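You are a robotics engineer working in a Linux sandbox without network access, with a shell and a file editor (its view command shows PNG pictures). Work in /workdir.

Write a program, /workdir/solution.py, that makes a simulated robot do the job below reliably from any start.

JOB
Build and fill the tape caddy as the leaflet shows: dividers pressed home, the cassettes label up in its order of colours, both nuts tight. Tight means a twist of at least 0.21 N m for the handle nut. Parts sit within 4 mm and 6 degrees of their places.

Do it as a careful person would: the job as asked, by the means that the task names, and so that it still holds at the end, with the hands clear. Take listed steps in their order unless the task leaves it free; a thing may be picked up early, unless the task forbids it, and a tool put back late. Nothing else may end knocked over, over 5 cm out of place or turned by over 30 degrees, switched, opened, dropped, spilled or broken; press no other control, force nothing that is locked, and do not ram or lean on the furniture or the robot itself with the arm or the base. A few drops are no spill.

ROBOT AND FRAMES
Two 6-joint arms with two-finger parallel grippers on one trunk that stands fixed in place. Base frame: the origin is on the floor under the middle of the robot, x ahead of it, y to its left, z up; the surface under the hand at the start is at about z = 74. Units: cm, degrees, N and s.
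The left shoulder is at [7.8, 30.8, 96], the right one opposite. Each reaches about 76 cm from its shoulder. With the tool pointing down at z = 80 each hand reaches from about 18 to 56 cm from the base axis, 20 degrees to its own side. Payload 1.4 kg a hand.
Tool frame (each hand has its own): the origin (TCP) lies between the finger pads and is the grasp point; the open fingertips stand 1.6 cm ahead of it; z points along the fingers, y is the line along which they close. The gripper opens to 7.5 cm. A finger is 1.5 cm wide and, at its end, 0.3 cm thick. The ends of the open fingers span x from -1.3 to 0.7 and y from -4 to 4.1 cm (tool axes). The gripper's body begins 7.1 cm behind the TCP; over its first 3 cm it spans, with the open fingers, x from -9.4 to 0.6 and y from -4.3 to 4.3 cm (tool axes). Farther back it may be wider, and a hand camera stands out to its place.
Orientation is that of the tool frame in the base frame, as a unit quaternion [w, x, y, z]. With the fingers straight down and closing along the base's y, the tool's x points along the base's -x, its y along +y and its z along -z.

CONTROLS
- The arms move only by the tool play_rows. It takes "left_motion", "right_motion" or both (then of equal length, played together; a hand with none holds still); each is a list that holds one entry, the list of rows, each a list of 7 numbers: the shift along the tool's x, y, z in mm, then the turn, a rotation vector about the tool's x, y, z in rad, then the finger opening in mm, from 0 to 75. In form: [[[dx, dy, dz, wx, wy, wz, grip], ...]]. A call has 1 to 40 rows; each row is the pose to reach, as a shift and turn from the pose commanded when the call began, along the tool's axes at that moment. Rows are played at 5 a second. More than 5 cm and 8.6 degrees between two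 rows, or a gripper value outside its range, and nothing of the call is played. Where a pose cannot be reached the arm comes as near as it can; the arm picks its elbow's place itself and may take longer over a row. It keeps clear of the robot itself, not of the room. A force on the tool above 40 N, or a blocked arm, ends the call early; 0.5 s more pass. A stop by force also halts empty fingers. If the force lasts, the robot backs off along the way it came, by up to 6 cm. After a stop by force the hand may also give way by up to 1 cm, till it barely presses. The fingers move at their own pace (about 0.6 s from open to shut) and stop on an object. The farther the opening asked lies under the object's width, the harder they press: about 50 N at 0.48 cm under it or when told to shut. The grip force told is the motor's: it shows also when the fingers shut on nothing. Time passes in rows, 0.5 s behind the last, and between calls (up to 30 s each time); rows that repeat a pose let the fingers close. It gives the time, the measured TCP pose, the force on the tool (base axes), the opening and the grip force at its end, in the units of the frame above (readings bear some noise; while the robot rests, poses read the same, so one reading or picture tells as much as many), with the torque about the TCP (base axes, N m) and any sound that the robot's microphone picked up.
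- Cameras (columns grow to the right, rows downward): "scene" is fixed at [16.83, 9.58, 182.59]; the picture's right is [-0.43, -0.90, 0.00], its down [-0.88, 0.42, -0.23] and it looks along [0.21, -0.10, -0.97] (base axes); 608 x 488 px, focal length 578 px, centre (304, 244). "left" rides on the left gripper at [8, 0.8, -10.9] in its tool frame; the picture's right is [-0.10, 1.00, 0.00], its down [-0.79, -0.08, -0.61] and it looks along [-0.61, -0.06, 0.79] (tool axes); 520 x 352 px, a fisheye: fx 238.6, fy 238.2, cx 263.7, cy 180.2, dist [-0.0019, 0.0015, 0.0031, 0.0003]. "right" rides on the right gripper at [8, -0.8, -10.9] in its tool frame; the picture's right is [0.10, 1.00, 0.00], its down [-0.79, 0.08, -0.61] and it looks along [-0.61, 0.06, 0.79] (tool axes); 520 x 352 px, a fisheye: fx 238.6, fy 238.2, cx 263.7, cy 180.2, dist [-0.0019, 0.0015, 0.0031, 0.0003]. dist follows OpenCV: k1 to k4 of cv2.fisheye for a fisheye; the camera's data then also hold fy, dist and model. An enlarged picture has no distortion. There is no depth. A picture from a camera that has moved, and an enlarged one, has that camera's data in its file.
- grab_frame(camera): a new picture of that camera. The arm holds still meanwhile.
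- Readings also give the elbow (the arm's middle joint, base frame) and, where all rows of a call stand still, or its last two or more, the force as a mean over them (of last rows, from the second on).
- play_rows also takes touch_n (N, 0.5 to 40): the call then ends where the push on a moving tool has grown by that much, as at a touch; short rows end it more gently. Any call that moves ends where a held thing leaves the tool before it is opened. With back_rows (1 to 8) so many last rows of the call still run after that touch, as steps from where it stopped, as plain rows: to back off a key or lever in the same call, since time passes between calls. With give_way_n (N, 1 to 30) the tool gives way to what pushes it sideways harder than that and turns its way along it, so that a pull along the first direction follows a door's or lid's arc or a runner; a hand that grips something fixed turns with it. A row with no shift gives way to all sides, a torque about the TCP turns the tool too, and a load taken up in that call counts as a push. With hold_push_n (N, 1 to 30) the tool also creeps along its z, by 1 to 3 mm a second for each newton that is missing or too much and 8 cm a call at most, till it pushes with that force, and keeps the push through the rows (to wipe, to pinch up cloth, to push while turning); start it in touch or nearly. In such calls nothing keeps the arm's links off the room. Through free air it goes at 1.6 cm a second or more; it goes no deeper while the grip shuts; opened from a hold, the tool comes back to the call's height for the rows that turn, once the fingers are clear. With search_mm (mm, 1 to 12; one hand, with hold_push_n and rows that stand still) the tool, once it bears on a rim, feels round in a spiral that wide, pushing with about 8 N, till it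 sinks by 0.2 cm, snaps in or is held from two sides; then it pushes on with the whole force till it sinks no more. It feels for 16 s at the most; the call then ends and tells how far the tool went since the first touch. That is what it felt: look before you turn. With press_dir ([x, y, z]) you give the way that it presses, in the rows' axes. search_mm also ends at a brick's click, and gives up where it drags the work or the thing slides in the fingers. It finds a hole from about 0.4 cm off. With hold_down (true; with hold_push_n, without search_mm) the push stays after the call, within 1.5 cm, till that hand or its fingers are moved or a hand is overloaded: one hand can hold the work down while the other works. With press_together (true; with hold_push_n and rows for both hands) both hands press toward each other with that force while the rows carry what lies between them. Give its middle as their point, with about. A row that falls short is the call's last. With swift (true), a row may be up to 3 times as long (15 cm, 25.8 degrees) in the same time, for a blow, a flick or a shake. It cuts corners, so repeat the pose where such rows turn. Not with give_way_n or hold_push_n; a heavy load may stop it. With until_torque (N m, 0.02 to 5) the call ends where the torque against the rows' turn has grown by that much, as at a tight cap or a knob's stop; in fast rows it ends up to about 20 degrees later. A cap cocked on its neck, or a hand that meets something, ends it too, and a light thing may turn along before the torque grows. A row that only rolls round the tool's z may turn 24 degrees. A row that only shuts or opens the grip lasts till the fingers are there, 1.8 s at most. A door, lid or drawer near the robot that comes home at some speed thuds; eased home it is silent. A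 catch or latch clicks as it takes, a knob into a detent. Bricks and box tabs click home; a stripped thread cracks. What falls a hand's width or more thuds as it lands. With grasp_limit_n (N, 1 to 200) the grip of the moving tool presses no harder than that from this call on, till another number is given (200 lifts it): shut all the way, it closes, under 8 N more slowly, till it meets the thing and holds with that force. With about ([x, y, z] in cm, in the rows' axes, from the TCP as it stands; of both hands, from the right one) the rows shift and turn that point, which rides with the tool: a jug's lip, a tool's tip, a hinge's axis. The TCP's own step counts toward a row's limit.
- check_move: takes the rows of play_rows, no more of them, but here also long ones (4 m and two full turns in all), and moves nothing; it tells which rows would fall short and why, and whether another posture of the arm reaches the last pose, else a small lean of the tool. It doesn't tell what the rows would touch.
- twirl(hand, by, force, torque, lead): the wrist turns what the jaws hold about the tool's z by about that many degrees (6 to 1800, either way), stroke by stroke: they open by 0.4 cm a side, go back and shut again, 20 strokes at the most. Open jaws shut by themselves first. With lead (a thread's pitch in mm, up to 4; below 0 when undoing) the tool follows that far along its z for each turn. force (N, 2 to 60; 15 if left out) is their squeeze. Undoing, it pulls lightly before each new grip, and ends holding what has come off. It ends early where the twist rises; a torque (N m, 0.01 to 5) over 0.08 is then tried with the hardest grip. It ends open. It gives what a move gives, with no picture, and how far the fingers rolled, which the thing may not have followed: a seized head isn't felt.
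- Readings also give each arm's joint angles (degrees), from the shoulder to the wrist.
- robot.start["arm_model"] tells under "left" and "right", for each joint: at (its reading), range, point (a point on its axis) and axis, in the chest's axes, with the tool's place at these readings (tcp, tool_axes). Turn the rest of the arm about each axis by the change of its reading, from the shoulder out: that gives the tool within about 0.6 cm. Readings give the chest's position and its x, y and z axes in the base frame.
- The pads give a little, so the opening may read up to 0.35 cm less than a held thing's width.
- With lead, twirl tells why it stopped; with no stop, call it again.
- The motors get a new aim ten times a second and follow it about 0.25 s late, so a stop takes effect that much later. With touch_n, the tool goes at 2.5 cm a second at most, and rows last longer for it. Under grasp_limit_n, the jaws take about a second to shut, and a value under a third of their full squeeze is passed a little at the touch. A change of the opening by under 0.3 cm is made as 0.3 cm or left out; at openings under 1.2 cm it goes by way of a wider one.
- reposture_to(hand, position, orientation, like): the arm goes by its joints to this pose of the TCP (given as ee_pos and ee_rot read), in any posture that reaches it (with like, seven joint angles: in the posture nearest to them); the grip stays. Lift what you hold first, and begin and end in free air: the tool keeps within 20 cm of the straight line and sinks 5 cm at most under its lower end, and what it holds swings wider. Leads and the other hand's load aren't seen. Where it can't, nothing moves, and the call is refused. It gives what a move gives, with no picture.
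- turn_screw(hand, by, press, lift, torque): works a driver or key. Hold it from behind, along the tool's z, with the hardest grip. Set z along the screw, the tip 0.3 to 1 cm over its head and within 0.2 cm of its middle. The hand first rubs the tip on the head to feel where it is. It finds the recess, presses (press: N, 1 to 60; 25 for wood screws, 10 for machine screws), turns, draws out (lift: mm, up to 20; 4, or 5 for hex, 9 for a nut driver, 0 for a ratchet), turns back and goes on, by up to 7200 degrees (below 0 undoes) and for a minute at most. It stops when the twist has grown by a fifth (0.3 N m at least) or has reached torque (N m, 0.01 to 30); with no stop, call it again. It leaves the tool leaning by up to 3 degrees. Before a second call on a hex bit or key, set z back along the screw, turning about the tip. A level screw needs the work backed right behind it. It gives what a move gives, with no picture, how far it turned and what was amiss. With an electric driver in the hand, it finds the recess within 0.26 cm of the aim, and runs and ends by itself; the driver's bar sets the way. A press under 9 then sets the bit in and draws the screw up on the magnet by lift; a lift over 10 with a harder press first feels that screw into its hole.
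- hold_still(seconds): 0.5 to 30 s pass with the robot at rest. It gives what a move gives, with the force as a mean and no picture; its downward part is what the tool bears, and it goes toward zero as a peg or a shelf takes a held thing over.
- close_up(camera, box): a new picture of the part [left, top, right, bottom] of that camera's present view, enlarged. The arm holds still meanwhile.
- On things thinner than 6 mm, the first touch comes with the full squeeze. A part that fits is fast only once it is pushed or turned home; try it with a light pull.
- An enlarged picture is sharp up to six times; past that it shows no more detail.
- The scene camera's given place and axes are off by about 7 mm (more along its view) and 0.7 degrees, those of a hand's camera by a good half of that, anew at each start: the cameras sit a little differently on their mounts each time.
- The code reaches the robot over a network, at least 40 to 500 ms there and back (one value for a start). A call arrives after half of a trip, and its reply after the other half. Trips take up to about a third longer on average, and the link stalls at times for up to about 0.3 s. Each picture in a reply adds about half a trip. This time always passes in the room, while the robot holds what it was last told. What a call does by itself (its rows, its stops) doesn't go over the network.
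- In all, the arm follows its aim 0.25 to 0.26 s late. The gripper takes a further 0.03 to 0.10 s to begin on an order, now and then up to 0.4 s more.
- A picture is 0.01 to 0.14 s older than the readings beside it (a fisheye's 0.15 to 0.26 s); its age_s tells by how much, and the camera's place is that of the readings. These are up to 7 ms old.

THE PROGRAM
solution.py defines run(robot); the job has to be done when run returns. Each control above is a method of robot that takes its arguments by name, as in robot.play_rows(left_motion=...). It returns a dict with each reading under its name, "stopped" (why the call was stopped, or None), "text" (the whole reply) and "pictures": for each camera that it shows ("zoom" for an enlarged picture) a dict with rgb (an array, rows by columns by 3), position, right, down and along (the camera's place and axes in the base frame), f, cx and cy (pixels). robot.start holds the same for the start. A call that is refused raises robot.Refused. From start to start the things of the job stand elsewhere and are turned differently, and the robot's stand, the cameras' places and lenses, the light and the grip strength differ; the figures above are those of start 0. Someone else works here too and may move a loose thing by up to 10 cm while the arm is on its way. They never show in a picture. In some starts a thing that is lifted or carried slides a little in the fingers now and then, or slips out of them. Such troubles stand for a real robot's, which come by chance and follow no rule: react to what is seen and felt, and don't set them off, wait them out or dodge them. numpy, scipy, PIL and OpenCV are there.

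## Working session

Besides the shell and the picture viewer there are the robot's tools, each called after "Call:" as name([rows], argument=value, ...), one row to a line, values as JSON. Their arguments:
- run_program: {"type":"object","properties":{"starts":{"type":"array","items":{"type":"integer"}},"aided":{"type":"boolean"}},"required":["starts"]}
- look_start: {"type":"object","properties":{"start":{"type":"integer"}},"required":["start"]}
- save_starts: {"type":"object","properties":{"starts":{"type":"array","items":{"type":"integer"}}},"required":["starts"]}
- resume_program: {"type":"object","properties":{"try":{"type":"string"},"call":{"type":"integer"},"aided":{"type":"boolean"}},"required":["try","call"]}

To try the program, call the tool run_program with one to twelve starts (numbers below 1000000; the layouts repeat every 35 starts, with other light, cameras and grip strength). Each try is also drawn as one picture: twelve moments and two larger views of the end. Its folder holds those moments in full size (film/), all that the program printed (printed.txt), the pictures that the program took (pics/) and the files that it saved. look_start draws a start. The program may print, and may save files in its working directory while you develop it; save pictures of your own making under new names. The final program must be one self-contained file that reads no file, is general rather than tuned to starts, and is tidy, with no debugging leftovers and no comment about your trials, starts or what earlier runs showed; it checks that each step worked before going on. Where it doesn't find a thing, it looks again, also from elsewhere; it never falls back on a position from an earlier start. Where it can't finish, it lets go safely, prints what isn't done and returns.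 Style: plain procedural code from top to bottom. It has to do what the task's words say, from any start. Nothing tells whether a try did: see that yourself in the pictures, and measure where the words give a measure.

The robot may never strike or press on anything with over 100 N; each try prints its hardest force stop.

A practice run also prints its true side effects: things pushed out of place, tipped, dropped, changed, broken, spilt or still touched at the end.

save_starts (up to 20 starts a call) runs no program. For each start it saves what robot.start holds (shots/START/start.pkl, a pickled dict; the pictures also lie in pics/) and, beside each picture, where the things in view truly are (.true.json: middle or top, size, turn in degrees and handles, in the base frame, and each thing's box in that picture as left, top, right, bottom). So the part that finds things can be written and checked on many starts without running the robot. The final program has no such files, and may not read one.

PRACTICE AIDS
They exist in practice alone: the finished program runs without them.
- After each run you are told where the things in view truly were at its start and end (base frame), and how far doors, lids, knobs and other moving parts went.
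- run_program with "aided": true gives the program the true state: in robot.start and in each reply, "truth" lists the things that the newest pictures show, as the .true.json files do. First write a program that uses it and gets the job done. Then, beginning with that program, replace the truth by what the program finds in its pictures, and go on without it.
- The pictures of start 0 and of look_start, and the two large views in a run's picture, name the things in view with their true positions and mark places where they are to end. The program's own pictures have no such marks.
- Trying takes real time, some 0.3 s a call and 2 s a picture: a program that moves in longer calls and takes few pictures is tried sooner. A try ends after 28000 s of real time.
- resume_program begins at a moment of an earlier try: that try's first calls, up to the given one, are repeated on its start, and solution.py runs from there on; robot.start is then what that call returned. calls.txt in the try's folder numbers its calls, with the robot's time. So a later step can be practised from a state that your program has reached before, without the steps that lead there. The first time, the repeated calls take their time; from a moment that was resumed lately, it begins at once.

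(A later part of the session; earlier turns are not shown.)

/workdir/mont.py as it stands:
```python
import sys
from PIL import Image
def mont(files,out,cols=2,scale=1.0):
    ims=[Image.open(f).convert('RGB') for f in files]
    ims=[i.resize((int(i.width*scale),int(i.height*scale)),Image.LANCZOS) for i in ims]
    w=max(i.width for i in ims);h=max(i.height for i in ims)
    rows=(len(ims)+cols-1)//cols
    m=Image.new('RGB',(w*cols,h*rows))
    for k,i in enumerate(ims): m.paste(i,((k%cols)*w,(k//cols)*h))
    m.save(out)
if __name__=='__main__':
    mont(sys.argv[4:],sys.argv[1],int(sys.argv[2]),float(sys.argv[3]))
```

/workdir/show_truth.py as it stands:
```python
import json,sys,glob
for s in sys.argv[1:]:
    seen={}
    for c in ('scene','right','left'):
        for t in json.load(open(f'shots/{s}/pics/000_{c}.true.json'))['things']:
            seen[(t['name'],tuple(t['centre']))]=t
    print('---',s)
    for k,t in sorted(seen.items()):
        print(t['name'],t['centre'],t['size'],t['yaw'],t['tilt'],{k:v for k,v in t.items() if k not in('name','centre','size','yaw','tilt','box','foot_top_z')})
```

View /workdir/v/a.png

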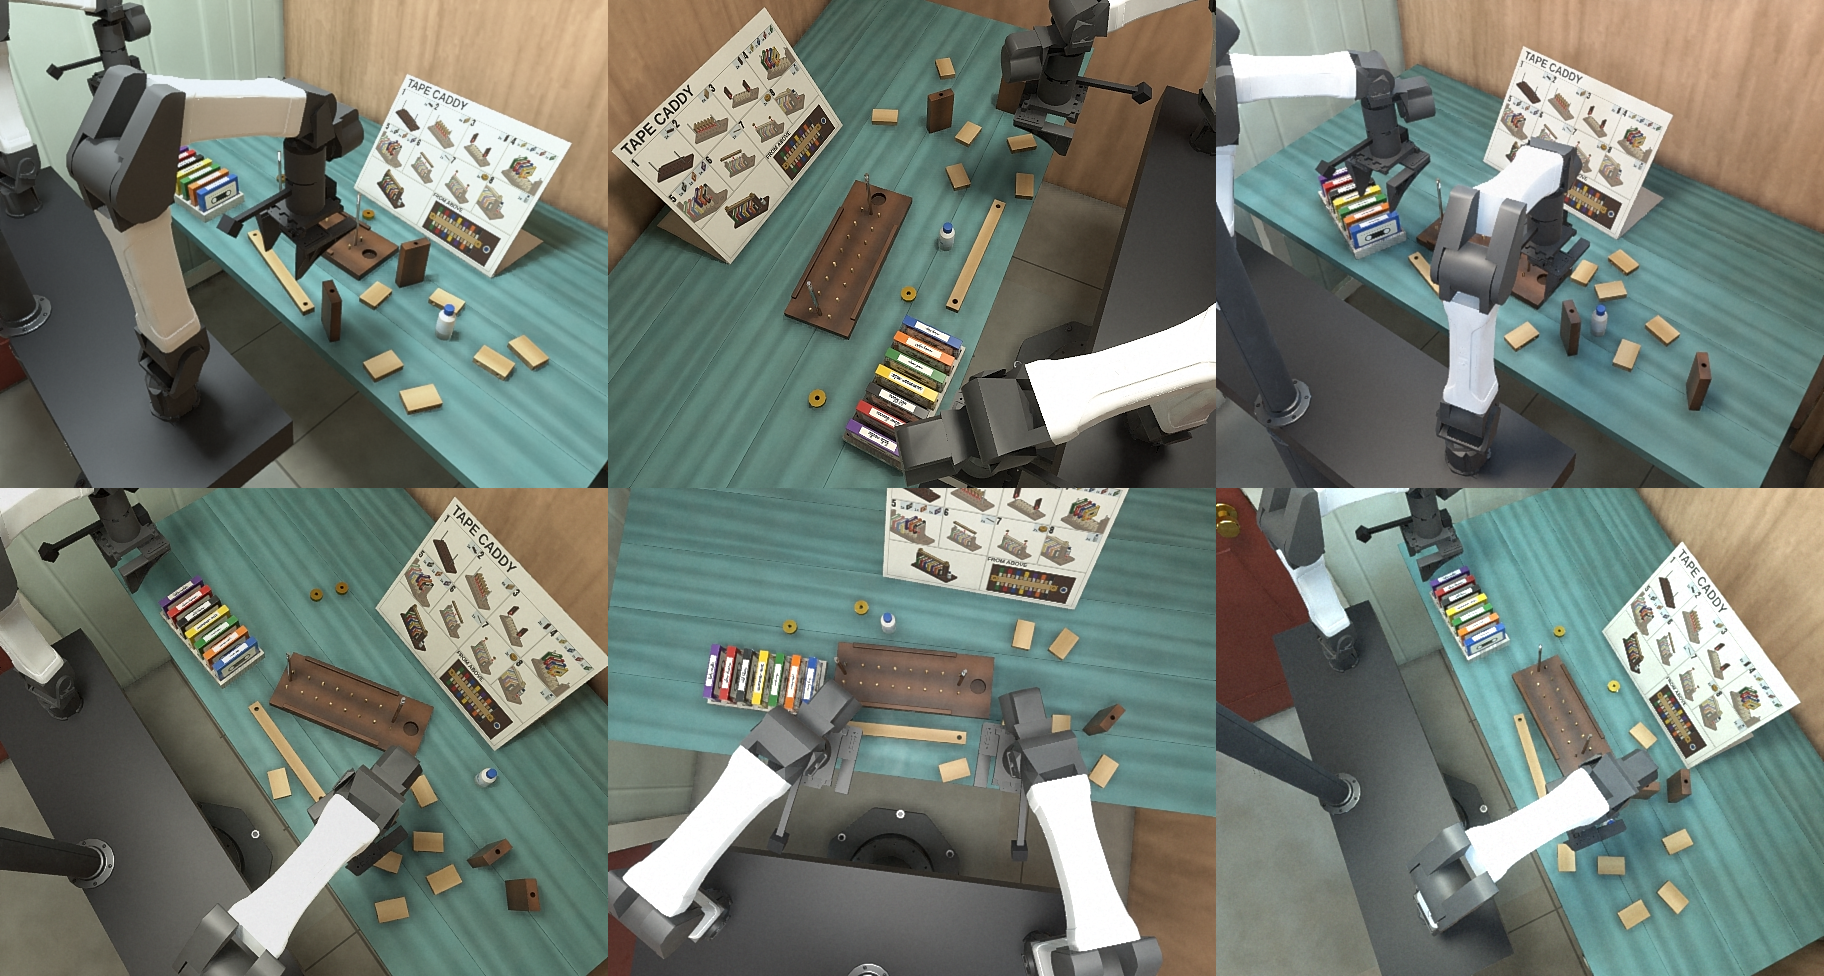

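```bash
cd /workdir && python3 - <<'EOF'
import pickle,numpy as np
for s in range(8):
    d=pickle.load(open(f'shots/{s}/start.pkl','rb'))
    print(s,d['chest position'],d['chest axes'][0],d['left_ee_pos'],d['right_ee_pos'],d['arm_model']['left']['point'][0],d['arm_model']['right']['point'][0])
    p=d['pictures']['scene']; print('   ',{k:v for k,v in p.items() if k!='rgb'},p['rgb'].shape)
    p=d['pictures']['right']; print('   ',{k:v for k,v in p.items() if k in('f','fy','cx','cy','dist')},p['rgb'].shape)
    p=d['pictures']['left']; print('   ',{k:v for k,v in p.items() if k in('f','fy','cx','cy','dist')},p['rgb'].shape)
EOF
python3 show_truth.py 5 6 7 | grep -v -E "(green|red|orange|black|yellow) cass"; python3 mont.py v/a.png 4 0.9 shots/[0-7]/pics/000_right.png shots/[0-7]/pics/000_left.png
```

```text
0 [0.0, -0.01, 96.0] [1.0, -0.0002, 0.0] [28.5, 42.62, 96.18] [32.48, -22.37, 96.29] [6.0, 30.0, -4.09] [6.0, -30.0, -4.09]
    {'position': array([ 16.83,   9.58, 182.59]), 'right': array([-0.428 , -0.9038,  0.    ]), 'down': array([-0.8797,  0.4166, -0.2295]), 'along': array([ 0.2074, -0.0982, -0.9733]), 'f': 578.3, 'cx': 304.0, 'cy': 244.0, 'age_s': 0.077} (488, 608, 3)
    {'f': 238.6, 'cx': 263.7, 'cy': 180.2, 'fy': 238.2, 'dist': array([-0.0019,  0.0015,  0.0031,  0.0003])} (352, 520, 3)
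    {'f': 238.6, 'cx': 263.7, 'cy': 180.2, 'fy': 238.2, 'dist': array([-0.0019,  0.0015,  0.0031,  0.0003])} (352, 520, 3)
1 [0.0, 0.0, 95.99] [1.0, -0.0002, 0.0] [30.73, 37.15, 96.01] [29.06, -26.55, 96.31] [6.0, 30.0, -4.09] [6.0, -30.0, -4.09]
    {'position': array([ -7.68, -73.42, 149.03]), 'right': array([ 0.7454, -0.6667,  0.    ]), 'down': array([-0.431 , -0.4819, -0.7629]), 'along': array([ 0.5086,  0.5686, -0.6465]), 'f': 519.2, 'cx': 304.0, 'cy': 244.0, 'age_s': 0.099} (488, 608, 3)
    {'f': 238.6, 'cx': 263.7, 'cy': 180.2, 'fy': 238.2, 'dist': array([-0.0019,  0.0015,  0.0031,  0.0003])} (352, 520, 3)
    {'f': 238.6, 'cx': 263.7, 'cy': 180.2, 'fy': 238.2, 'dist': array([-0.0019,  0.0015,  0.0031,  0.0003])} (352, 520, 3)
2 [0.0, 0.0, 96.01] [1.0, 0.0, 0.0] [24.54, 47.86, 96.27] [31.84, -10.18, 96.45] [6.0, 30.0, -4.09] [6.0, -30.0, -4.09]
    {'position': array([ 32.5 ,  60.1 , 168.89]), 'right': array([-0.9187, -0.3949,  0.    ]), 'down': array([-0.3418,  0.795 , -0.5012]), 'along': array([ 0.1979, -0.4605, -0.8653]), 'f': 534.7, 'cx': 304.0, 'cy': 244.0, 'age_s': 0.097} (488, 608, 3)
    {'f': 238.6, 'cx': 263.7, 'cy': 180.2, 'fy': 238.2, 'dist': array([-0.0019,  0.0015,  0.0031,  0.0003])} (352, 520, 3)
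    {'f': 238.6, 'cx': 263.7, 'cy': 180.2, 'fy': 238.2, 'dist': array([-0.0019,  0.0015,  0.0031,  0.0003])} (352, 520, 3)
3 [-0.01, 0.0, 96.0] [1.0, -0.0002, 0.0] [31.42, 11.62, 98.54] [32.38, -22.53, 96.31] [6.0, 30.0, -4.09] [6.0, -30.0, -4.09]
    {'position': array([-29.44, -64.77, 182.36]), 'right': array([ 0.5802, -0.8145,  0.    ]), 'down': array([-0.5834, -0.4156, -0.6978]), 'along': array([ 0.5684,  0.4049, -0.7163]), 'f': 670.4, 'cx': 304.0, 'cy': 244.0, 'age_s': 0.088} (488, 608, 3)
    {'f': 238.6, 'cx': 263.7, 'cy': 180.2, 'fy': 238.2, 'dist': array([-0.0019,  0.0015,  0.0031,  0.0003])} (352, 520, 3)
    {'f': 238.6, 'cx': 263.7, 'cy': 180.2, 'fy': 238.2, 'dist': array([-0.0019,  0.0015,  0.0031,  0.0003])} (352, 520, 3)
4 [0.02, 0.01, 95.99] [1.0, -0.0002, 0.0] [28.67, 42.03, 96.42] [32.11, -22.92, 96.37] [6.0, 30.0, -4.09] [6.0, -30.0, -4.09]
    {'position': array([ 23.58, -28.1 , 183.56]), 'right': array([ 0.8171, -0.5765,  0.    ]), 'down': array([-0.5499, -0.7795, -0.3   ]), 'along': array([ 0.1729,  0.2451, -0.9539]), 'f': 531.5, 'cx': 304.0, 'cy': 244.0, 'age_s': 0.072} (488, 608, 3)
    {'f': 238.6, 'cx': 263.7, 'cy': 180.2, 'fy': 238.2, 'dist': array([-0.0019,  0.0015,  0.0031,  0.0003])} (352, 520, 3)
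    {'f': 238.6, 'cx': 263.7, 'cy': 180.2, 'fy': 238.2, 'dist': array([-0.0019,  0.0015,  0.0031,  0.0003])} (352, 520, 3)
5 [-0.01, 0.0, 95.99] [1.0, -0.0002, 0.0] [31.33, 11.89, 99.72] [34.52, -19.13, 96.32] [6.0, 30.0, -4.09] [6.0, -30.0, -4.09]
    {'position': array([ 33.23,  -3.1 , 182.29]), 'right': array([ 0.116 , -0.9933,  0.    ]), 'down': array([-0.988 , -0.1154, -0.1023]), 'along': array([ 0.1016,  0.0119, -0.9948]), 'f': 516.9, 'cx': 304.0, 'cy': 244.0, 'age_s': 0.09} (488, 608, 3)
    {'f': 238.6, 'cx': 263.7, 'cy': 180.2, 'fy': 238.2, 'dist': array([-0.0019,  0.0015,  0.0031,  0.0003])} (352, 520, 3)
    {'f': 238.6, 'cx': 263.7, 'cy': 180.2, 'fy': 238.2, 'dist': array([-0.0019,  0.0015,  0.0031,  0.0003])} (352, 520, 3)
6 [0.01, -0.02, 95.98] [1.0, -0.0002, 0.0] [29.87, 39.8, 96.07] [33.55, -25.31, 96.29] [6.0, 30.0, -4.09] [6.0, -30.0, -4.09]
    {'position': array([ 22.33, -33.6 , 183.36]), 'right': array([ 0.9063, -0.4226,  0.    ]), 'down': array([-0.4001, -0.8581, -0.3218]), 'along': array([ 0.136 ,  0.2916, -0.9468]), 'f': 465.7, 'cx': 304.0, 'cy': 244.0, 'age_s': 0.111} (488, 608, 3)
    {'f': 238.6, 'cx': 263.7, 'cy': 180.2, 'fy': 238.2, 'dist': array([-0.0019,  0.0015,  0.0031,  0.0003])} (352, 520, 3)
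    {'f': 238.6, 'cx': 263.7, 'cy': 180.2, 'fy': 238.2, 'dist': array([-0.0019,  0.0015,  0.0031,  0.0003])} (352, 520, 3)
7 [-0.02, -0.0, 95.99] [1.0, -0.0002, 0.0] [31.45, 10.72, 96.45] [29.87, -14.66, 101.41] [6.0, 30.0, -4.09] [6.0, -30.0, -4.09]
    {'position': array([-10.51, -65.29, 192.62]), 'right': array([ 0.7612, -0.6486,  0.    ]), 'down': array([-0.5375, -0.6308, -0.5596]), 'along': array([ 0.3629,  0.426 , -0.8288]), 'f': 670.4, 'cx': 304.0, 'cy': 244.0, 'age_s': 0.115} (488, 608, 3)
    {'f': 238.6, 'cx': 263.7, 'cy': 180.2, 'fy': 238.2, 'dist': array([-0.0019,  0.0015,  0.0031,  0.0003])} (352, 520, 3)
    {'f': 238.6, 'cx': 263.7, 'cy': 180.2, 'fy': 238.2, 'dist': array([-0.0019,  0.0015,  0.0031,  0.0003])} (352, 520, 3)
--- 5
blue cassette [50.0, 19.7, 78.0] [1.7, 10.9, 6.9] -91.0 0 {}
caddy base [54.4, -0.7, 81.7] [33.2, 13.2, 15.4] -89.0 0 {}
caddy handle [43.3, 0.3, 74.8] [27.0, 2.6, 1.6] -88.0 0 {}
caddy upright [37.8, -25.8, 79.2] [2.0, 5.6, 10.5] 113.0 0 {}
caddy upright [50.3, -39.9, 79.2] [2.0, 5.6, 10.5] -125.0 0 {}
head cleaner bottle [65.6, 5.9, 77.7] [3.0, 3.0, 7.4] 110.0 0 {}
purple cassette [50.2, 39.5, 78.0] [1.7, 10.9, 6.9] -91.0 0 {}
tape divider [36.8, -11.6, 74.7] [1.4, 6.0, 3.8] 22.0 90 {}
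tape divider [40.5, -42.5, 74.7] [1.4, 6.0, 3.8] -117.0 90 {}
tape divider [66.4, -31.6, 74.7] [1.4, 6.0, 3.8] -121.0 90 {}
tape divider [67.3, -22.8, 74.7] [1.4, 6.0, 3.8] 84.0 90 {}
--- 6
blue cassette [39.0, 25.1, 78.0] [1.7, 10.9, 6.9] -86.0 0 {}
caddy base [48.4, -1.7, 81.7] [33.2, 13.2, 15.4] -89.0 0 {}
caddy handle [36.8, -9.1, 74.8] [27.0, 2.6, 1.6] -98.0 0 {}
caddy upright [55.7, -25.3, 79.2] [2.0, 5.6, 10.5] 61.0 0 {}
caddy upright [63.8, -28.1, 79.2] [2.0, 5.6, 10.5] -27.0 0 {}
head cleaner bottle [45.6, -29.4, 77.7] [3.0, 3.0, 7.4] 74.0 0 {}
purple cassette [37.5, 44.8, 78.0] [1.7, 10.9, 6.9] -86.0 0 {}
tape divider [42.2, -48.1, 74.7] [1.4, 6.0, 3.8] 94.0 90 {}
tape divider [42.6, -37.1, 74.7] [1.4, 6.0, 3.8] 64.0 90 {}
tape divider [58.7, -38.8, 74.7] [1.4, 6.0, 3.8] -91.0 90 {}
tape divider [64.2, -13.4, 74.7] [1.4, 6.0, 3.8] -164.0 90 {}
--- 7
blue cassette [42.6, 28.9, 78.0] [1.7, 10.9, 6.9] -77.0 0 {}
caddy base [48.7, 2.5, 81.7] [33.2, 13.2, 15.4] -92.0 0 {}
caddy handle [34.8, 1.6, 74.8] [27.0, 2.6, 1.6] -96.0 0 {}
caddy upright [54.5, -20.1, 79.2] [2.0, 5.6, 10.5] -11.0 0 {}
caddy upright [61.2, -27.2, 79.2] [2.0, 5.6, 10.5] 58.0 0 {}
head cleaner bottle [35.3, -21.4, 77.7] [3.0, 3.0, 7.4] 7.0 0 {}
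purple cassette [38.0, 48.2, 78.0] [1.7, 10.9, 6.9] -77.0 0 {}
tape divider [35.6, -16.4, 74.7] [1.4, 6.0, 3.8] 87.0 90 {}
tape divider [36.1, -29.2, 74.7] [1.4, 6.0, 3.8] -21.0 90 {}
tape divider [45.3, -21.8, 74.7] [1.4, 6.0, 3.8] 16.0 90 {}
tape divider [49.8, -31.7, 74.7] [1.4, 6.0, 3.8] -119.0 90 {}
```

View /workdir/v/a.png

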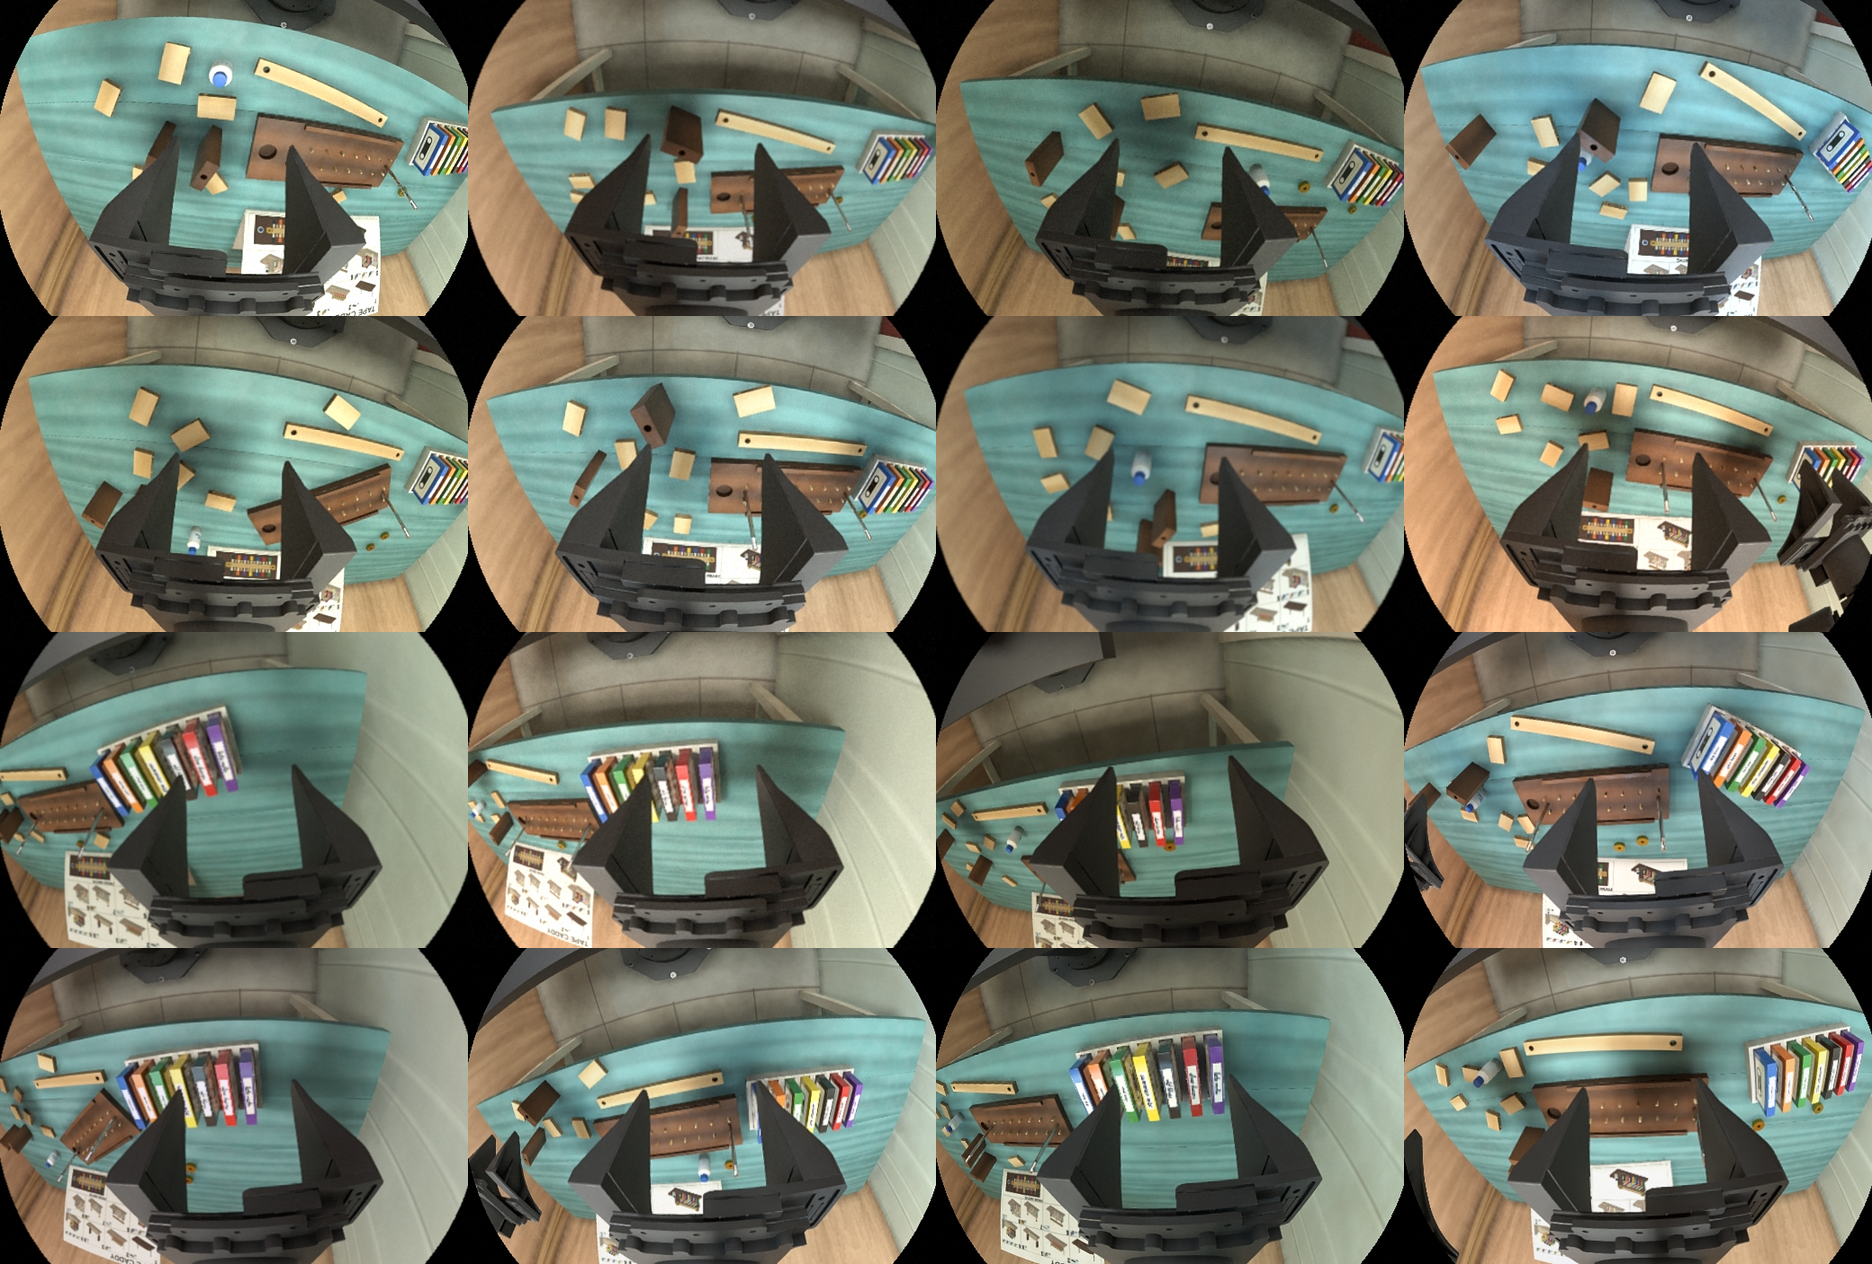

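```bash
mkdir -p /workdir/src && cd /workdir
cat > src/kin.py <<'EOF'
import time
import numpy as np
import cv2
from scipy.spatial.transform import Rotation


def rot(v):
    return cv2.Rodrigues(np.asarray(v, float).reshape(3, 1))[0]


def rotvec(R):
    return Rotation.from_matrix(R).as_rotvec()


def pose(R, p):
    T = np.eye(4)
    T[:3, :3], T[:3, 3] = R, p
    return T


def inv(T):
    return pose(T[:3, :3].T, -T[:3, :3].T @ T[:3, 3])


def read_pose(r, hand):
    w, x, y, z = r[hand + "_ee_rot"]
    return pose(Rotation.from_quat([x, y, z, w]).as_matrix(), r[hand + "_ee_pos"])


def tool_axes(yaw, tilt):
    down = np.diag([-1.0, 1.0, -1.0])
    return rot([0, 0, np.radians(yaw)]) @ rot([0, -np.radians(tilt), 0]) @ down


def rows_to(cmd, goal, grip, step=3.0, turn=6.0):
    d = inv(cmd) @ goal
    w = rotvec(d[:3, :3])
    n = int(max(1, np.ceil(np.linalg.norm(d[:3, 3]) / step), np.ceil(np.degrees(np.linalg.norm(w)) / turn)))
    return [[*(d[:3, 3] * 10 * k / n), *(w * k / n), grip] for k in range(1, n + 1)]
EOF
cat src/kin.py > solution.py; cat >> solution.py <<'EOF'

def brief(r,h):
    return {k[len(h)+1:]:v for k,v in r.items() if k.startswith(h+'_')}
def run(robot):
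    import pickle,os
    print(os.getcwd(), dir(robot))
    h='right'
    t0=time.time()
    goal=pose(tool_axes(0,0),[40,-15,100])
    q=Rotation.from_matrix(goal[:3,:3]).as_quat()
    r=robot.reposture_to(hand=h,position=list(goal[:3,3]),orientation=[q[3],q[0],q[1],q[2]],like=robot.start['right_joint angles'])
    print(r['text'],list(r['pictures'].keys()) if 'pictures' in r else None,time.time()-t0)
    cmd=goal
    def go(goal,**kw):
        nonlocal cmd
        t0=time.time()
        rows=rows_to(cmd,goal,75)
        r=robot.play_rows(**{h+'_motion':[[[float(x) for x in w] for w in rows]]},**kw)
        cmd=goal
        e=inv(goal)@read_pose(r,h)
        print('n',len(rows),'t %.1f'%r['clock'],'err',np.round(read_pose(r,h)[:3,3]-goal[:3,3],2),np.round(np.degrees(rotvec(e[:3,:3])),1),r[h+'_force'],r['stopped'],list(r.get('pictures',{}).keys()),'%.1f'%(time.time()-t0))
        return r
    r=go(pose(tool_axes(0,0),[42,-8,100])); print(r['text'])
    for k in range(3):
        r=robot.hold_still(seconds=1); print(brief(r,h))
    for ax in range(3):
        for s in (1,1,1,1,1,1,-1,-1,-1,-1,-1,-1,-1,-1):
            g=cmd.copy(); g[ax,3]+=0.1*s
            r=go(g)
    t0=time.time(); r=robot.grab_frame(camera='right'); print(r['text'],r.keys(),time.time()-t0)
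    t0=time.time(); r=robot.close_up(camera='right',box=[160,60,360,260]); print(r['text'],r.keys(),{k:(v if k!='rgb' else v.shape) for k,v in r['pictures']['zoom'].items()},time.time()-t0)
    t0=time.time(); r=robot.close_up(camera='right',box=[0,0,520,352]); print(r['text'],r.keys(),{k:(v if k!='rgb' else v.shape) for k,v in r['pictures']['zoom'].items()},time.time()-t0)
    t0=time.time(); r=robot.close_up(camera='right',box=[300,120,400,190]); print(r['text'],r.keys(),{k:(v if k!='rgb' else v.shape) for k,v in r['pictures']['zoom'].items()},time.time()-t0)
    r=robot.check_move(right_motion=[[[-300,0,0,0,0,0,75]]]); print(r)
EOF
```

```text
(no output)
```

Call:
run_program(starts=[0])

```text
start 0: the program crashed; ended at 0 s after 1 calls; force stops 0; side effects: none; picture: runs/003_start0/film.png
truly, at the start (base frame, cm): caddy base middle [45.0, -1.0, 81.7], turned -90.0 degrees; caddy upright middle [44.5, -25.1, 79.2], turned -116.0 degrees; caddy upright middle [44.5, -33.1, 79.2], turned -112.0 degrees; caddy handle middle [32.9, -5.9, 74.8], turned 80.0 degrees; head cleaner bottle middle [31.7, -24.2, 77.7], turned -170.0 degrees; green cassette middle [36.6, 28.6, 78.0], turned -83.0 degrees; red cassette middle [35.3, 38.4, 78.0], turned -83.0 degrees; blue cassette middle [37.4, 22.0, 78.0], turned -83.0 degrees; yellow cassette middle [36.1, 31.8, 78.0], turned -83.0 degrees; purple cassette middle [34.9, 41.6, 78.0], turned -83.0 degrees; orange cassette middle [37.0, 25.3, 78.0], turned -83.0 degrees; black cassette middle [35.7, 35.1, 78.0], turned -83.0 degrees; tape divider middle [38.0, -24.4, 74.7], turned 0.0 degrees; tape divider middle [54.5, -38.0, 74.7], turned 166.0 degrees; tape divider middle [31.2, -31.5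, 74.7], turned -102.0 degrees; tape divider middle [57.1, 4.8, 74.7], turned 44.0 degrees
truly, at the end (base frame, cm): caddy base middle [45.0, -1.0, 81.7], turned -90.0 degrees; caddy upright middle [44.5, -25.1, 79.2], turned -116.0 degrees; caddy upright middle [44.5, -33.1, 79.2], turned -112.0 degrees; caddy handle middle [32.9, -5.9, 74.8], turned 80.0 degrees; head cleaner bottle middle [31.7, -24.2, 77.7], turned -170.0 degrees; green cassette middle [36.6, 28.6, 78.0], turned -83.0 degrees; red cassette middle [35.3, 38.4, 78.0], turned -83.0 degrees; blue cassette middle [37.4, 22.0, 78.0], turned -83.0 degrees; yellow cassette middle [36.1, 31.8, 78.0], turned -83.0 degrees; purple cassette middle [34.9, 41.6, 78.0], turned -83.0 degrees; orange cassette middle [37.0, 25.3, 78.0], turned -83.0 degrees; black cassette middle [35.7, 35.1, 78.0], turned -83.0 degrees; tape divider middle [38.0, -24.4, 74.7], turned 0.0 degrees; tape divider middle [54.5, -38.0, 74.7], turned 166.0 degrees; tape divider middle [31.2, -31.5, 74.7], turned -102.0 degrees; tape divider middle [57.1, 4.8, 74.7], turned 44.0 degrees
/workdir/runs/003_start0 ['Refused', '__class__', '__copy__', '__deepcopy__', '__delattr__', '__dict__', '__dir__', '__doc__', '__eq__', '__firstlineno__', '__format__', '__ge__', '__getattr__', '__getattribute__', '__getstate__', '__gt__', '__hash__', '__init__', '__init_subclass__', '__le__', '__lt__', '__module__', '__ne__', '__new__', '__reduce__', '__reduce_ex__', '__repr__', '__setattr__', '__sizeof__', '__static_attributes__', '__str__', '__subclasshook__', '__weakref__', '_answer', '_n', 'start']
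Traceback (most recent call last):
  File "solution.py", line 50, in run
    r=robot.reposture_to(hand=h,position=list(goal[:3,3]),orientation=[q[3],q[0],q[1],q[2]],like=robot.start['right_joint angles'])
Refused: it found no way there; nothing moved
```

```bash
cd /workdir; d=$(ls -d runs/* | tail -1); cat $d/printed.txt | cut -c1-420; ls $d/pics | wc -l
```

```text
/workdir/runs/003_start0 ['Refused', '__class__', '__copy__', '__deepcopy__', '__delattr__', '__dict__', '__dir__', '__doc__', '__eq__', '__firstlineno__', '__format__', '__ge__', '__getattr__', '__getattribute__', '__getstate__', '__gt__', '__hash__', '__init__', '__init_subclass__', '__le__', '__lt__', '__module__', '__ne__', '__new__', '__reduce__', '__reduce_ex__', '__repr__', '__setattr__', '__sizeof__', '__stat
Traceback (most recent call last):
  File "solution.py", line 50, in run
    r=robot.reposture_to(hand=h,position=list(goal[:3,3]),orientation=[q[3],q[0],q[1],q[2]],like=robot.start['right_joint angles'])
Refused: it found no way there; nothing moved
6
```

```bash
cd /workdir && python3 - <<'EOF'
s=open('solution.py').read()
a=s.index("    goal=pose(tool_axes(0,0),[40,-15,100])"); b=s.index("    def go(")
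s=s[:a]+"    cmd=read_pose(robot.start,h)\n"+s[b:]
s=s.replace("    print(os.getcwd(), dir(robot))\n","")
s=s.replace("    r=go(pose(tool_axes(0,0),[42,-8,100]))","    r=go(pose(tool_axes(0,0),[33,-22,100]))\n    r=go(pose(tool_axes(0,0),[42,-8,100]))")
open('solution.py','w').write(s)
EOF
```

```text
(no output)
```

Call:
run_program(starts=[0], aided=true)

```text
start 0: the program ran to its end; ended at 49 s after 52 calls; force stops 0; side effects: none; picture: runs/004_start0/film.png
truly, at the start (base frame, cm): caddy base middle [45.0, -1.0, 81.7], turned -90.0 degrees; caddy upright middle [44.5, -25.1, 79.2], turned -116.0 degrees; caddy upright middle [44.5, -33.1, 79.2], turned -112.0 degrees; caddy handle middle [32.9, -5.9, 74.8], turned 80.0 degrees; head cleaner bottle middle [31.7, -24.2, 77.7], turned -170.0 degrees; green cassette middle [36.6, 28.6, 78.0], turned -83.0 degrees; red cassette middle [35.3, 38.4, 78.0], turned -83.0 degrees; blue cassette middle [37.4, 22.0, 78.0], turned -83.0 degrees; yellow cassette middle [36.1, 31.8, 78.0], turned -83.0 degrees; purple cassette middle [34.9, 41.6, 78.0], turned -83.0 degrees; orange cassette middle [37.0, 25.3, 78.0], turned -83.0 degrees; black cassette middle [35.7, 35.1, 78.0], turned -83.0 degrees; tape divider middle [38.0, -24.4, 74.7], turned 0.0 degrees; tape divider middle [54.5, -38.0, 74.7], turned 166.0 degrees; tape divider middle [31.2, -31.5, 74.7], turned -102.0 degrees; tape divider middle [57.1, 4.8, 74.7], turned 44.0 degrees
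truly, at the end (base frame, cm): caddy base middle [45.0, -1.0, 81.7], turned -90.0 degrees; caddy upright middle [44.5, -25.1, 79.2], turned -116.0 degrees; caddy upright middle [44.5, -33.1, 79.2], turned -112.0 degrees; caddy handle middle [32.9, -5.9, 74.8], turned 80.0 degrees; head cleaner bottle middle [31.7, -24.2, 77.7], turned -170.0 degrees; green cassette middle [36.6, 28.6, 78.0], turned -83.0 degrees; red cassette middle [35.3, 38.4, 78.0], turned -83.0 degrees; blue cassette middle [37.4, 22.0, 78.0], turned -83.0 degrees; yellow cassette middle [36.1, 31.8, 78.0], turned -83.0 degrees; purple cassette middle [34.9, 41.6, 78.0], turned -83.0 degrees; orange cassette middle [37.0, 25.3, 78.0], turned -83.0 degrees; black cassette middle [35.7, 35.1, 78.0], turned -83.0 degrees; tape divider middle [38.0, -24.4, 74.7], turned 0.0 degrees; tape divider middle [54.5, -38.0, 74.7], turned 166.0 degrees; tape divider middle [31.2, -31.5, 74.7], turned -102.0 degrees; tape divider middle [57.1, 4.8, 74.7], turned 44.0 degrees
 (1 is at the shoulder); short by 28.9 cm and 0.0 degrees; no clear posture reaches the last pose from here)', 'right hand would fall short': 'row 1 (row 1: joint 4 at its end (1 is at the shoulder); short by 28.9 cm and 0.0 degrees; no clear posture reaches the last pose from here)', 'truth': [{'name': 'caddy base', 'centre': [45.0, -1.0, 81.7], 'size': [33.2, 13.2, 15.4], 'yaw': -90.0, 'tilt': 0, 'foot_top_z': [74.0, 89.4]}, {'name': 'caddy upright', 'centre': [44.5, -25.1, 79.2], 'size': [2.0, 5.6, 10.5], 'yaw': -116.0, 'tilt': 0, 'foot_top_z': [74.0, 84.5]}, {'name': 'caddy upright', 'centre': [44.5, -33.1, 79.2], 'size': [2.0, 5.6, 10.5], 'yaw': -112.0, 'tilt': 0, 'foot_top_z': [74.0, 84.5]}, {'name': 'caddy handle', 'centre': [32.9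, -5.9, 74.8], 'size': [27.0, 2.6, 1.6], 'yaw': 80.0, 'tilt': 0, 'foot_top_z': [74.0, 75.6]}, {'name': 'head cleaner bottle', 'centre': [31.7, -24.2, 77.7], 'size': [3.0, 3.0, 7.4], 'yaw': -170.0, 'tilt': 0, 'foot_top_z': [74.0, 81.4]}, {'name': 'green cassette', 'centre': [36.6, 28.6, 78.0], 'size': [1.7, 10.9, 6.9], 'yaw': -83.0, 'tilt': 0, 'foot_top_z': [74.6, 81.5]}, {'name': 'red cassette', 'centre': [35.3, 38.4, 78.0], 'size': [1.7, 10.9, 6.9], 'yaw': -83.0, 'tilt': 0, 'foot_top_z': [74.6, 81.5]}, {'name': 'blue cassette', 'centre': [37.4, 22.0, 78.0], 'size': [1.7, 10.9, 6.9], 'yaw': -83.0, 'tilt': 0, 'foot_top_z': [74.6, 81.5]}, {'name': 'yellow cassette', 'centre': [36.1, 31.8, 78.0], 'size': [1.7, 10.9, 6.9], 'yaw': -83.0, 'tilt': 0, 'foot_top_z': [74.6, 81.5]}, {'name': 'purple cassette', 'centre': [34.9, 41.6, 78.0], 'size': [1.7, 10.9, 6.9], 'yaw': -83.0, 'tilt': 0, 'foot_top_z': [74.6, 81.5]}, {'name': 'orange cassette', 'centre': [37.0, 25.3, 78.0], 'size': [1.7, 10.9, 6.9], 'yaw': -83.0, 'tilt': 0, 'foot_top_z': [74.6, 81.5]}, {'name': 'black cassette', 'centre': [35.7, 35.1, 78.0], 'size': [1.7, 10.9, 6.9], 'yaw': -83.0, 'tilt': 0, 'foot_top_z': [74.6, 81.5]}, {'name': 'tape divider', 'centre': [38.0, -24.4, 74.7], 'size': [1.4, 6.0, 3.8], 'yaw': 0.0, 'tilt': 90, 'foot_top_z': [74.0, 75.4]}, {'name': 'tape divider', 'centre': [54.5, -38.0, 74.7], 'size': [1.4, 6.0, 3.8], 'yaw': 166.0, 'tilt': 90, 'foot_top_z': [74.0, 75.4]}, {'name': 'tape divider', 'centre': [31.2, -31.5, 74.7], 'size': [1.4, 6.0, 3.8], 'yaw': -102.0, 'tilt': 90, 'foot_top_z': [74.0, 75.4]}, {'name': 'tape divider', 'centre': [57.1, 4.8, 74.7], 'size': [1.4, 6.0, 3.8], 'yaw': 44.0, 'tilt': 90, 'foot_top_z': [74.0, 75.4]}], 'pictures': {}}
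```

```bash
cd /workdir; d=$(ls -d runs/* | tail -1); cat $d/printed.txt | cut -c1-520; ls $d/pics | wc -l
```

```text
n 2 t 1.1 err [ 0.15 -0.06  0.06] [-0.1 -0.1  0.1] [-2.5, -0.6, -0.2] None [] 0.7
n 6 t 2.6 err [-3.77 -5.93 -0.03] [-0.3 -0.1  0.1] [-2.2, -0.8, -0.9] None [] 0.9
clock: 2.6
left_ee_pos: [28.49, 42.63, 96.18]
left_ee_rot: [0.001, -0.003, 1.0, 0.004]
left_force: [-0.6, 0.2, 0.6]
left_wrist_torque: [0.01, 0.02, -0.02]
left_finger_gap: 7.5
left_grip_force: 0.1
left_joint angles: [-25.0, 5.3, 0.0, 103.2, 71.2, 90.4, -24.7]
left_elbow: [10.0, 31.88, 122.3]
right_ee_pos: [38.23, -13.93, 99.97]
right_ee_rot: [0.001, 0.001, 1.0, 0.003]
right_force: [-2.2, -0.8, -0.9]
right_wrist_torque: [0.06, -0.02, 0.01]
right_finger_gap: 7.5
right_grip_force: 0.0
right_joint angles: [23.6, 30.0, 0.0, 62.0, 87.8, 89.7, 23.6]
right_elbow: [19.91, -23.91, 118.92]
right hand out of reach, approached as far as the arm can: row 4 (row 4: joint 4 at its end (1 is at the shoulder); short by 1.5 cm and 0.0 degrees)
right joints allow a turn about the tool's z of: [90.0, -150.0]
chest position: [0.0, -0.01, 96.0]
chest axes: [[1.0, 0.0, 0.0], [0.0, 1.0, 0.0], [0.0, 0.0, 1.0]]
{'ee_pos': [38.23, -13.93, 99.97], 'ee_rot': [0.001, 0.0, 1.0, 0.004], 'force': [-2.2, -0.7, -1.2], 'mean force': [-2.25, -1.13, -0.84], 'wrist_torque': [-0.01, -0.01, 0.03], 'finger_gap': 7.5, 'grip_force': 0.0, 'joint angles': [23.6, 30.0, 0.0, 62.0, 87.8, 89.7, 23.6], 'elbow': [19.91, -23.91, 118.92]}
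{'ee_pos': [38.23, -13.93, 99.97], 'ee_rot': [0.001, 0.0, 1.0, 0.004], 'force': [-2.6, -1.1, -1.0], 'mean force': [-2.09, -1.1, -1.06], 'wrist_torque': [0.04, 0.01, 0.02], 'finger_gap': 7.5, 'grip_force': 0.1, 'joint angles': [23.6, 30.0, 0.0, 62.0, 87.8, 89.7, 23.6], 'elbow': [19.91, -23.91, 118.92]}
{'ee_pos': [38.23, -13.93, 99.97], 'ee_rot': [0.001, 0.0, 1.0, 0.004], 'force': [-1.2, -1.6, -0.2], 'mean force': [-2.14, -1.0, -0.97], 'wrist_torque': [-0.01, -0.01, 0.02], 'finger_gap': 7.5, 'grip_force': 0.0, 'joint angles': [23.6, 30.0, 0.0, 62.0, 87.8, 89.7, 23.6], 'elbow': [19.91, -23.91, 118.92]}
n 1 t 8.7 err [-3.81 -5.89 -0.11] [-0.3 -0.1  0. ] [-2.3, -0.7, -0.6] None [] 0.6
n 1 t 9.6 err [-3.87 -5.93 -0.09] [-0.5 -0.1  0.1] [-3.4, -1.1, -0.2] None [] 0.5
n 1 t 10.6 err [-3.83 -5.89 -0.09] [-0.5 -0.2  0.1] [-2.1, -1.0, -1.1] None [] 0.6
n 1 t 11.5 err [-3.87 -5.89 -0.15] [-0.5 -0.2  0.1] [-2.7, -0.8, -1.0] None [] 0.5
n 1 t 12.4 err [-3.88 -5.88 -0.18] [-0.5 -0.2  0.1] [-2.5, -0.4, -1.1] None [] 0.7
n 1 t 13.4 err [-3.84 -5.84 -0.18] [-0.5 -0.2  0.2] [-0.8, -0.6, -0.4] None [] 0.5
n 1 t 14.3 err [-3.76 -5.85 -0.15] [-0.5 -0.2  0.2] [0.2, 0.5, 0.3] None [] 0.5
n 1 t 15.3 err [-3.81 -5.88 -0.17] [-0.2 -0.2  0.1] [2.2, 1.6, 1.2] None [] 0.6
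n 1 t 16.2 err [-3.89 -5.93 -0.21] [-0.2 -0.1  0. ] [1.9, 1.3, 1.1] None [] 0.6
n 1 t 17.1 err [-3.79 -5.93 -0.21] [-0.2 -0.1  0. ] [2.2, 1.4, 1.0] None [] 0.5
n 1 t 18.1 err [-3.87 -5.92 -0.19] [-0.2 -0.1  0. ] [2.4, 0.9, 1.0] None [] 0.8
n 1 t 19.0 err [-3.81 -5.88 -0.12] [-0.2  0.  -0.1] [2.3, 0.1, 0.6] None [] 0.5
n 1 t 20.0 err [-3.71 -5.88 -0.12] [-0.2  0.  -0.1] [0.3, 0.6, 0.2] None [] 0.5
n 1 t 20.9 err [-3.76 -5.96 -0.22] [-0.1  0.2 -0.1] [2.2, 0.2, 1.6] None [] 0.5
n 1 t 21.9 err [-3.8  -6.01 -0.23] [-0.1  0.2 -0.2] [-0.4, 1.1, -0.1] None [] 0.5
n 1 t 22.8 err [-3.83 -5.93 -0.17] [-0.2  0.1 -0.2] [2.6, 1.0, 0.9] None [] 0.6
n 1 t 23.7 err [-3.78 -5.94 -0.1 ] [-0.3 -0.1 -0.2] [-2.2, -1.5, -1.6] None [] 0.7
n 1 t 24.7 err [-3.78 -6.05 -0.09] [-0.3 -0.1 -0.2] [-2.1, -1.0, -1.1] None [] 0.5
n 1 t 25.6 err [-3.77 -5.93 -0.07] [-0.3 -0.2 -0.2] [-2.3, -0.9, -1.6] None [] 0.5
n 1 t 26.6 err [-3.81 -5.92 -0.09] [-0.3 -0.2 -0.2] [-1.1, -1.3, 0.3] None [] 0.5
n 1 t 27.5 err [-3.77 -5.88 -0.06] [-0.3 -0.2 -0.2] [0.2, 0.3, 0.5] None [] 0.5
n 1 t 28.4 err [-3.77 -5.83 -0.04] [-0.3 -0.2 -0.1] [1.5, 1.1, -0.1] None [] 0.5
n 1 t 29.4 err [-3.76 -5.79 -0.04] [-0.3 -0.2  0. ] [1.3, 0.8, 0.9] None [] 0.6
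n 1 t 30.3 err [-3.8  -5.77 -0.11] [-0.2  0.   0.1] [1.5, 0.0, 1.7] None [] 0.5
n 1 t 31.2 err [-3.79 -5.77 -0.13] [-0.2  0.   0.1] [-0.4, -0.5, -0.4] None [] 0.5
n 1 t 32.2 err [-3.76 -5.82 -0.12] [-0.2  0.1  0.2] [2.1, 2.2, 0.9] None [] 0.5
n 1 t 33.1 err [-3.75 -5.85 -0.09] [-0.2  0.1  0.2] [2.5, 1.6, 0.5] None [] 0.5
n 1 t 34.0 err [-3.86 -5.78 -0.19] [-0.1  0.2  0.2] [2.4, 1.3, 0.4] None [] 0.5
n 1 t 35.0 err [-3.86 -5.84 -0.25] [-0.1  0.2  0.2] [0.4, 0.0, -0.6] None [] 0.7
n 1 t 35.9 err [-3.76 -5.82 -0.25] [-0.2  0.   0.2] [-1.2, 0.0, -1.2] None [] 0.6
n 1 t 36.8 err [-3.79 -5.83 -0.27] [-0.2  0.   0.2] [-0.5, -0.3, -1.3] None [] 0.5
n 1 t 37.8 err [-3.78 -5.83 -0.37] [-0.2  0.   0.1] [0.6, 0.4, -0.8] None [] 0.5
n 1 t 38.7 err [-3.8  -5.85 -0.4 ] [-0.2  0.   0.1] [-0.3, -0.7, -0.7] None [] 0.5
n 1 t 39.7 err [-3.94 -5.89 -0.33] [-0.5 -0.5  0.2] [2.0, 1.7, 1.3] None [] 0.5
n 1 t 40.6 err [-3.94 -5.89 -0.23] [-0.5 -0.5  0.2] [2.2, 1.5, 1.4] None [] 0.7
n 1 t 41.5 err [-3.92 -5.89 -0.15] [-0.5 -0.5  0.2] [1.0, 0.4, 0.6] None [] 0.5
n 1 t 42.5 err [-3.81 -5.86 -0.05] [-0.3 -0.3  0.2] [-2.3, -1.1, -1.7] None [] 0.5
n 1 t 43.4 err [-3.88 -5.87 -0.03] [-0.2 -0.2  0.1] [0.0, -0.4, 1.8] None [] 0.5
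n 1 t 44.4 err [-3.86 -5.89  0.06] [-0.2 -0.2  0.2] [-0.1, -0.4, 0.7] None [] 0.5
n 1 t 45.3 err [-3.91 -5.97 -0.09] [-0.1  0.   0.2] [1.3, 0.9, 1.5] None [] 0.5
n 1 t 46.2 err [-3.86 -5.98 -0.11] [-0.1  0.   0.2] [1.2, 0.3, 0.4] None [] 0.7
n 1 t 47.2 err [-3.89 -5.95 -0.09] [-0.1  0.   0.2] [-1.7, -0.5, -1.4] None [] 0.5
taken dict_keys(['stopped', 'text', 'taken', 'truth', 'pictures']) 0.7940266132354736
2.22 times; it has an f, cx and cy of its own dict_keys(['stopped', 'text', '2.22 times; it has an f, cx and cy of its own', 'truth', 'pictures']) {'position': array([ 30.05, -14.84, 110.46]), 'right': array([-0.0929,  0.9957,  0.0015]), 'down': array([0.7876, 0.0724, 0.6119]), 'along': array([ 0.6092,  0.058 , -0.7909]), 'f': 528.5, 'cx': 270.9, 'cy': 318.5, 'age_s': 0.222, 'rgb': (520, 520, 3)} 0.8589324951171875
0.51 times; it has an f, cx and cy of its own dict_keys(['stopped', 'text', '0.51 times; it has an f, cx and cy of its own', 'truth', 'pictures']) {'position': array([ 30.05, -14.84, 110.46]), 'right': array([-0.0928,  0.9957,  0.0015]), 'down': array([0.7876, 0.0724, 0.6119]), 'along': array([ 0.6092,  0.058 , -0.7909]), 'f': 121.3, 'cx': 259.8, 'cy': 259.8, 'age_s': 0.214, 'rgb': (520, 520, 3)} 0.8095543384552002
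4.30 times; it has an f, cx and cy of its own dict_keys(['stopped', 'text', '4.30 times; it has an f, cx and cy of its own', 'truth', 'pictures']) {'position': array([ 30.05, -14.84, 110.46]), 'right': array([-0.0928,  0.9957,  0.0015]), 'down': array([0.7876, 0.0724, 0.6119]), 'along': array([ 0.6092,  0.058 , -0.7909]), 'f': 1027.0, 'cx': -157.6, 'cy': 385.8, 'age_s': 0.219, 'rgb': (520, 520, 3)} 0.8340108394622803
{'stopped': None, 'text': 'right hand would fall short: row 1 (row 1: joint 4 at its end (1 is at the shoulder); short by 28.9 cm and 0.0 degrees; no clear posture reaches the last pose from here)', 'right hand would fall short': 'row 1 (row 1: joint 4 at its end (1 is at the shoulder); short by 28.9 cm and 0.0 degrees; no clear posture reaches the last pose from here)', 'truth': [{'name': 'caddy base', 'centre': [45.0, -1.0, 81.7], 'size': [33.2, 13.2, 15.4], 'yaw': -90.0, 'tilt': 0, 'foot_top_z': [74.0, 89.4]}, {
14
```

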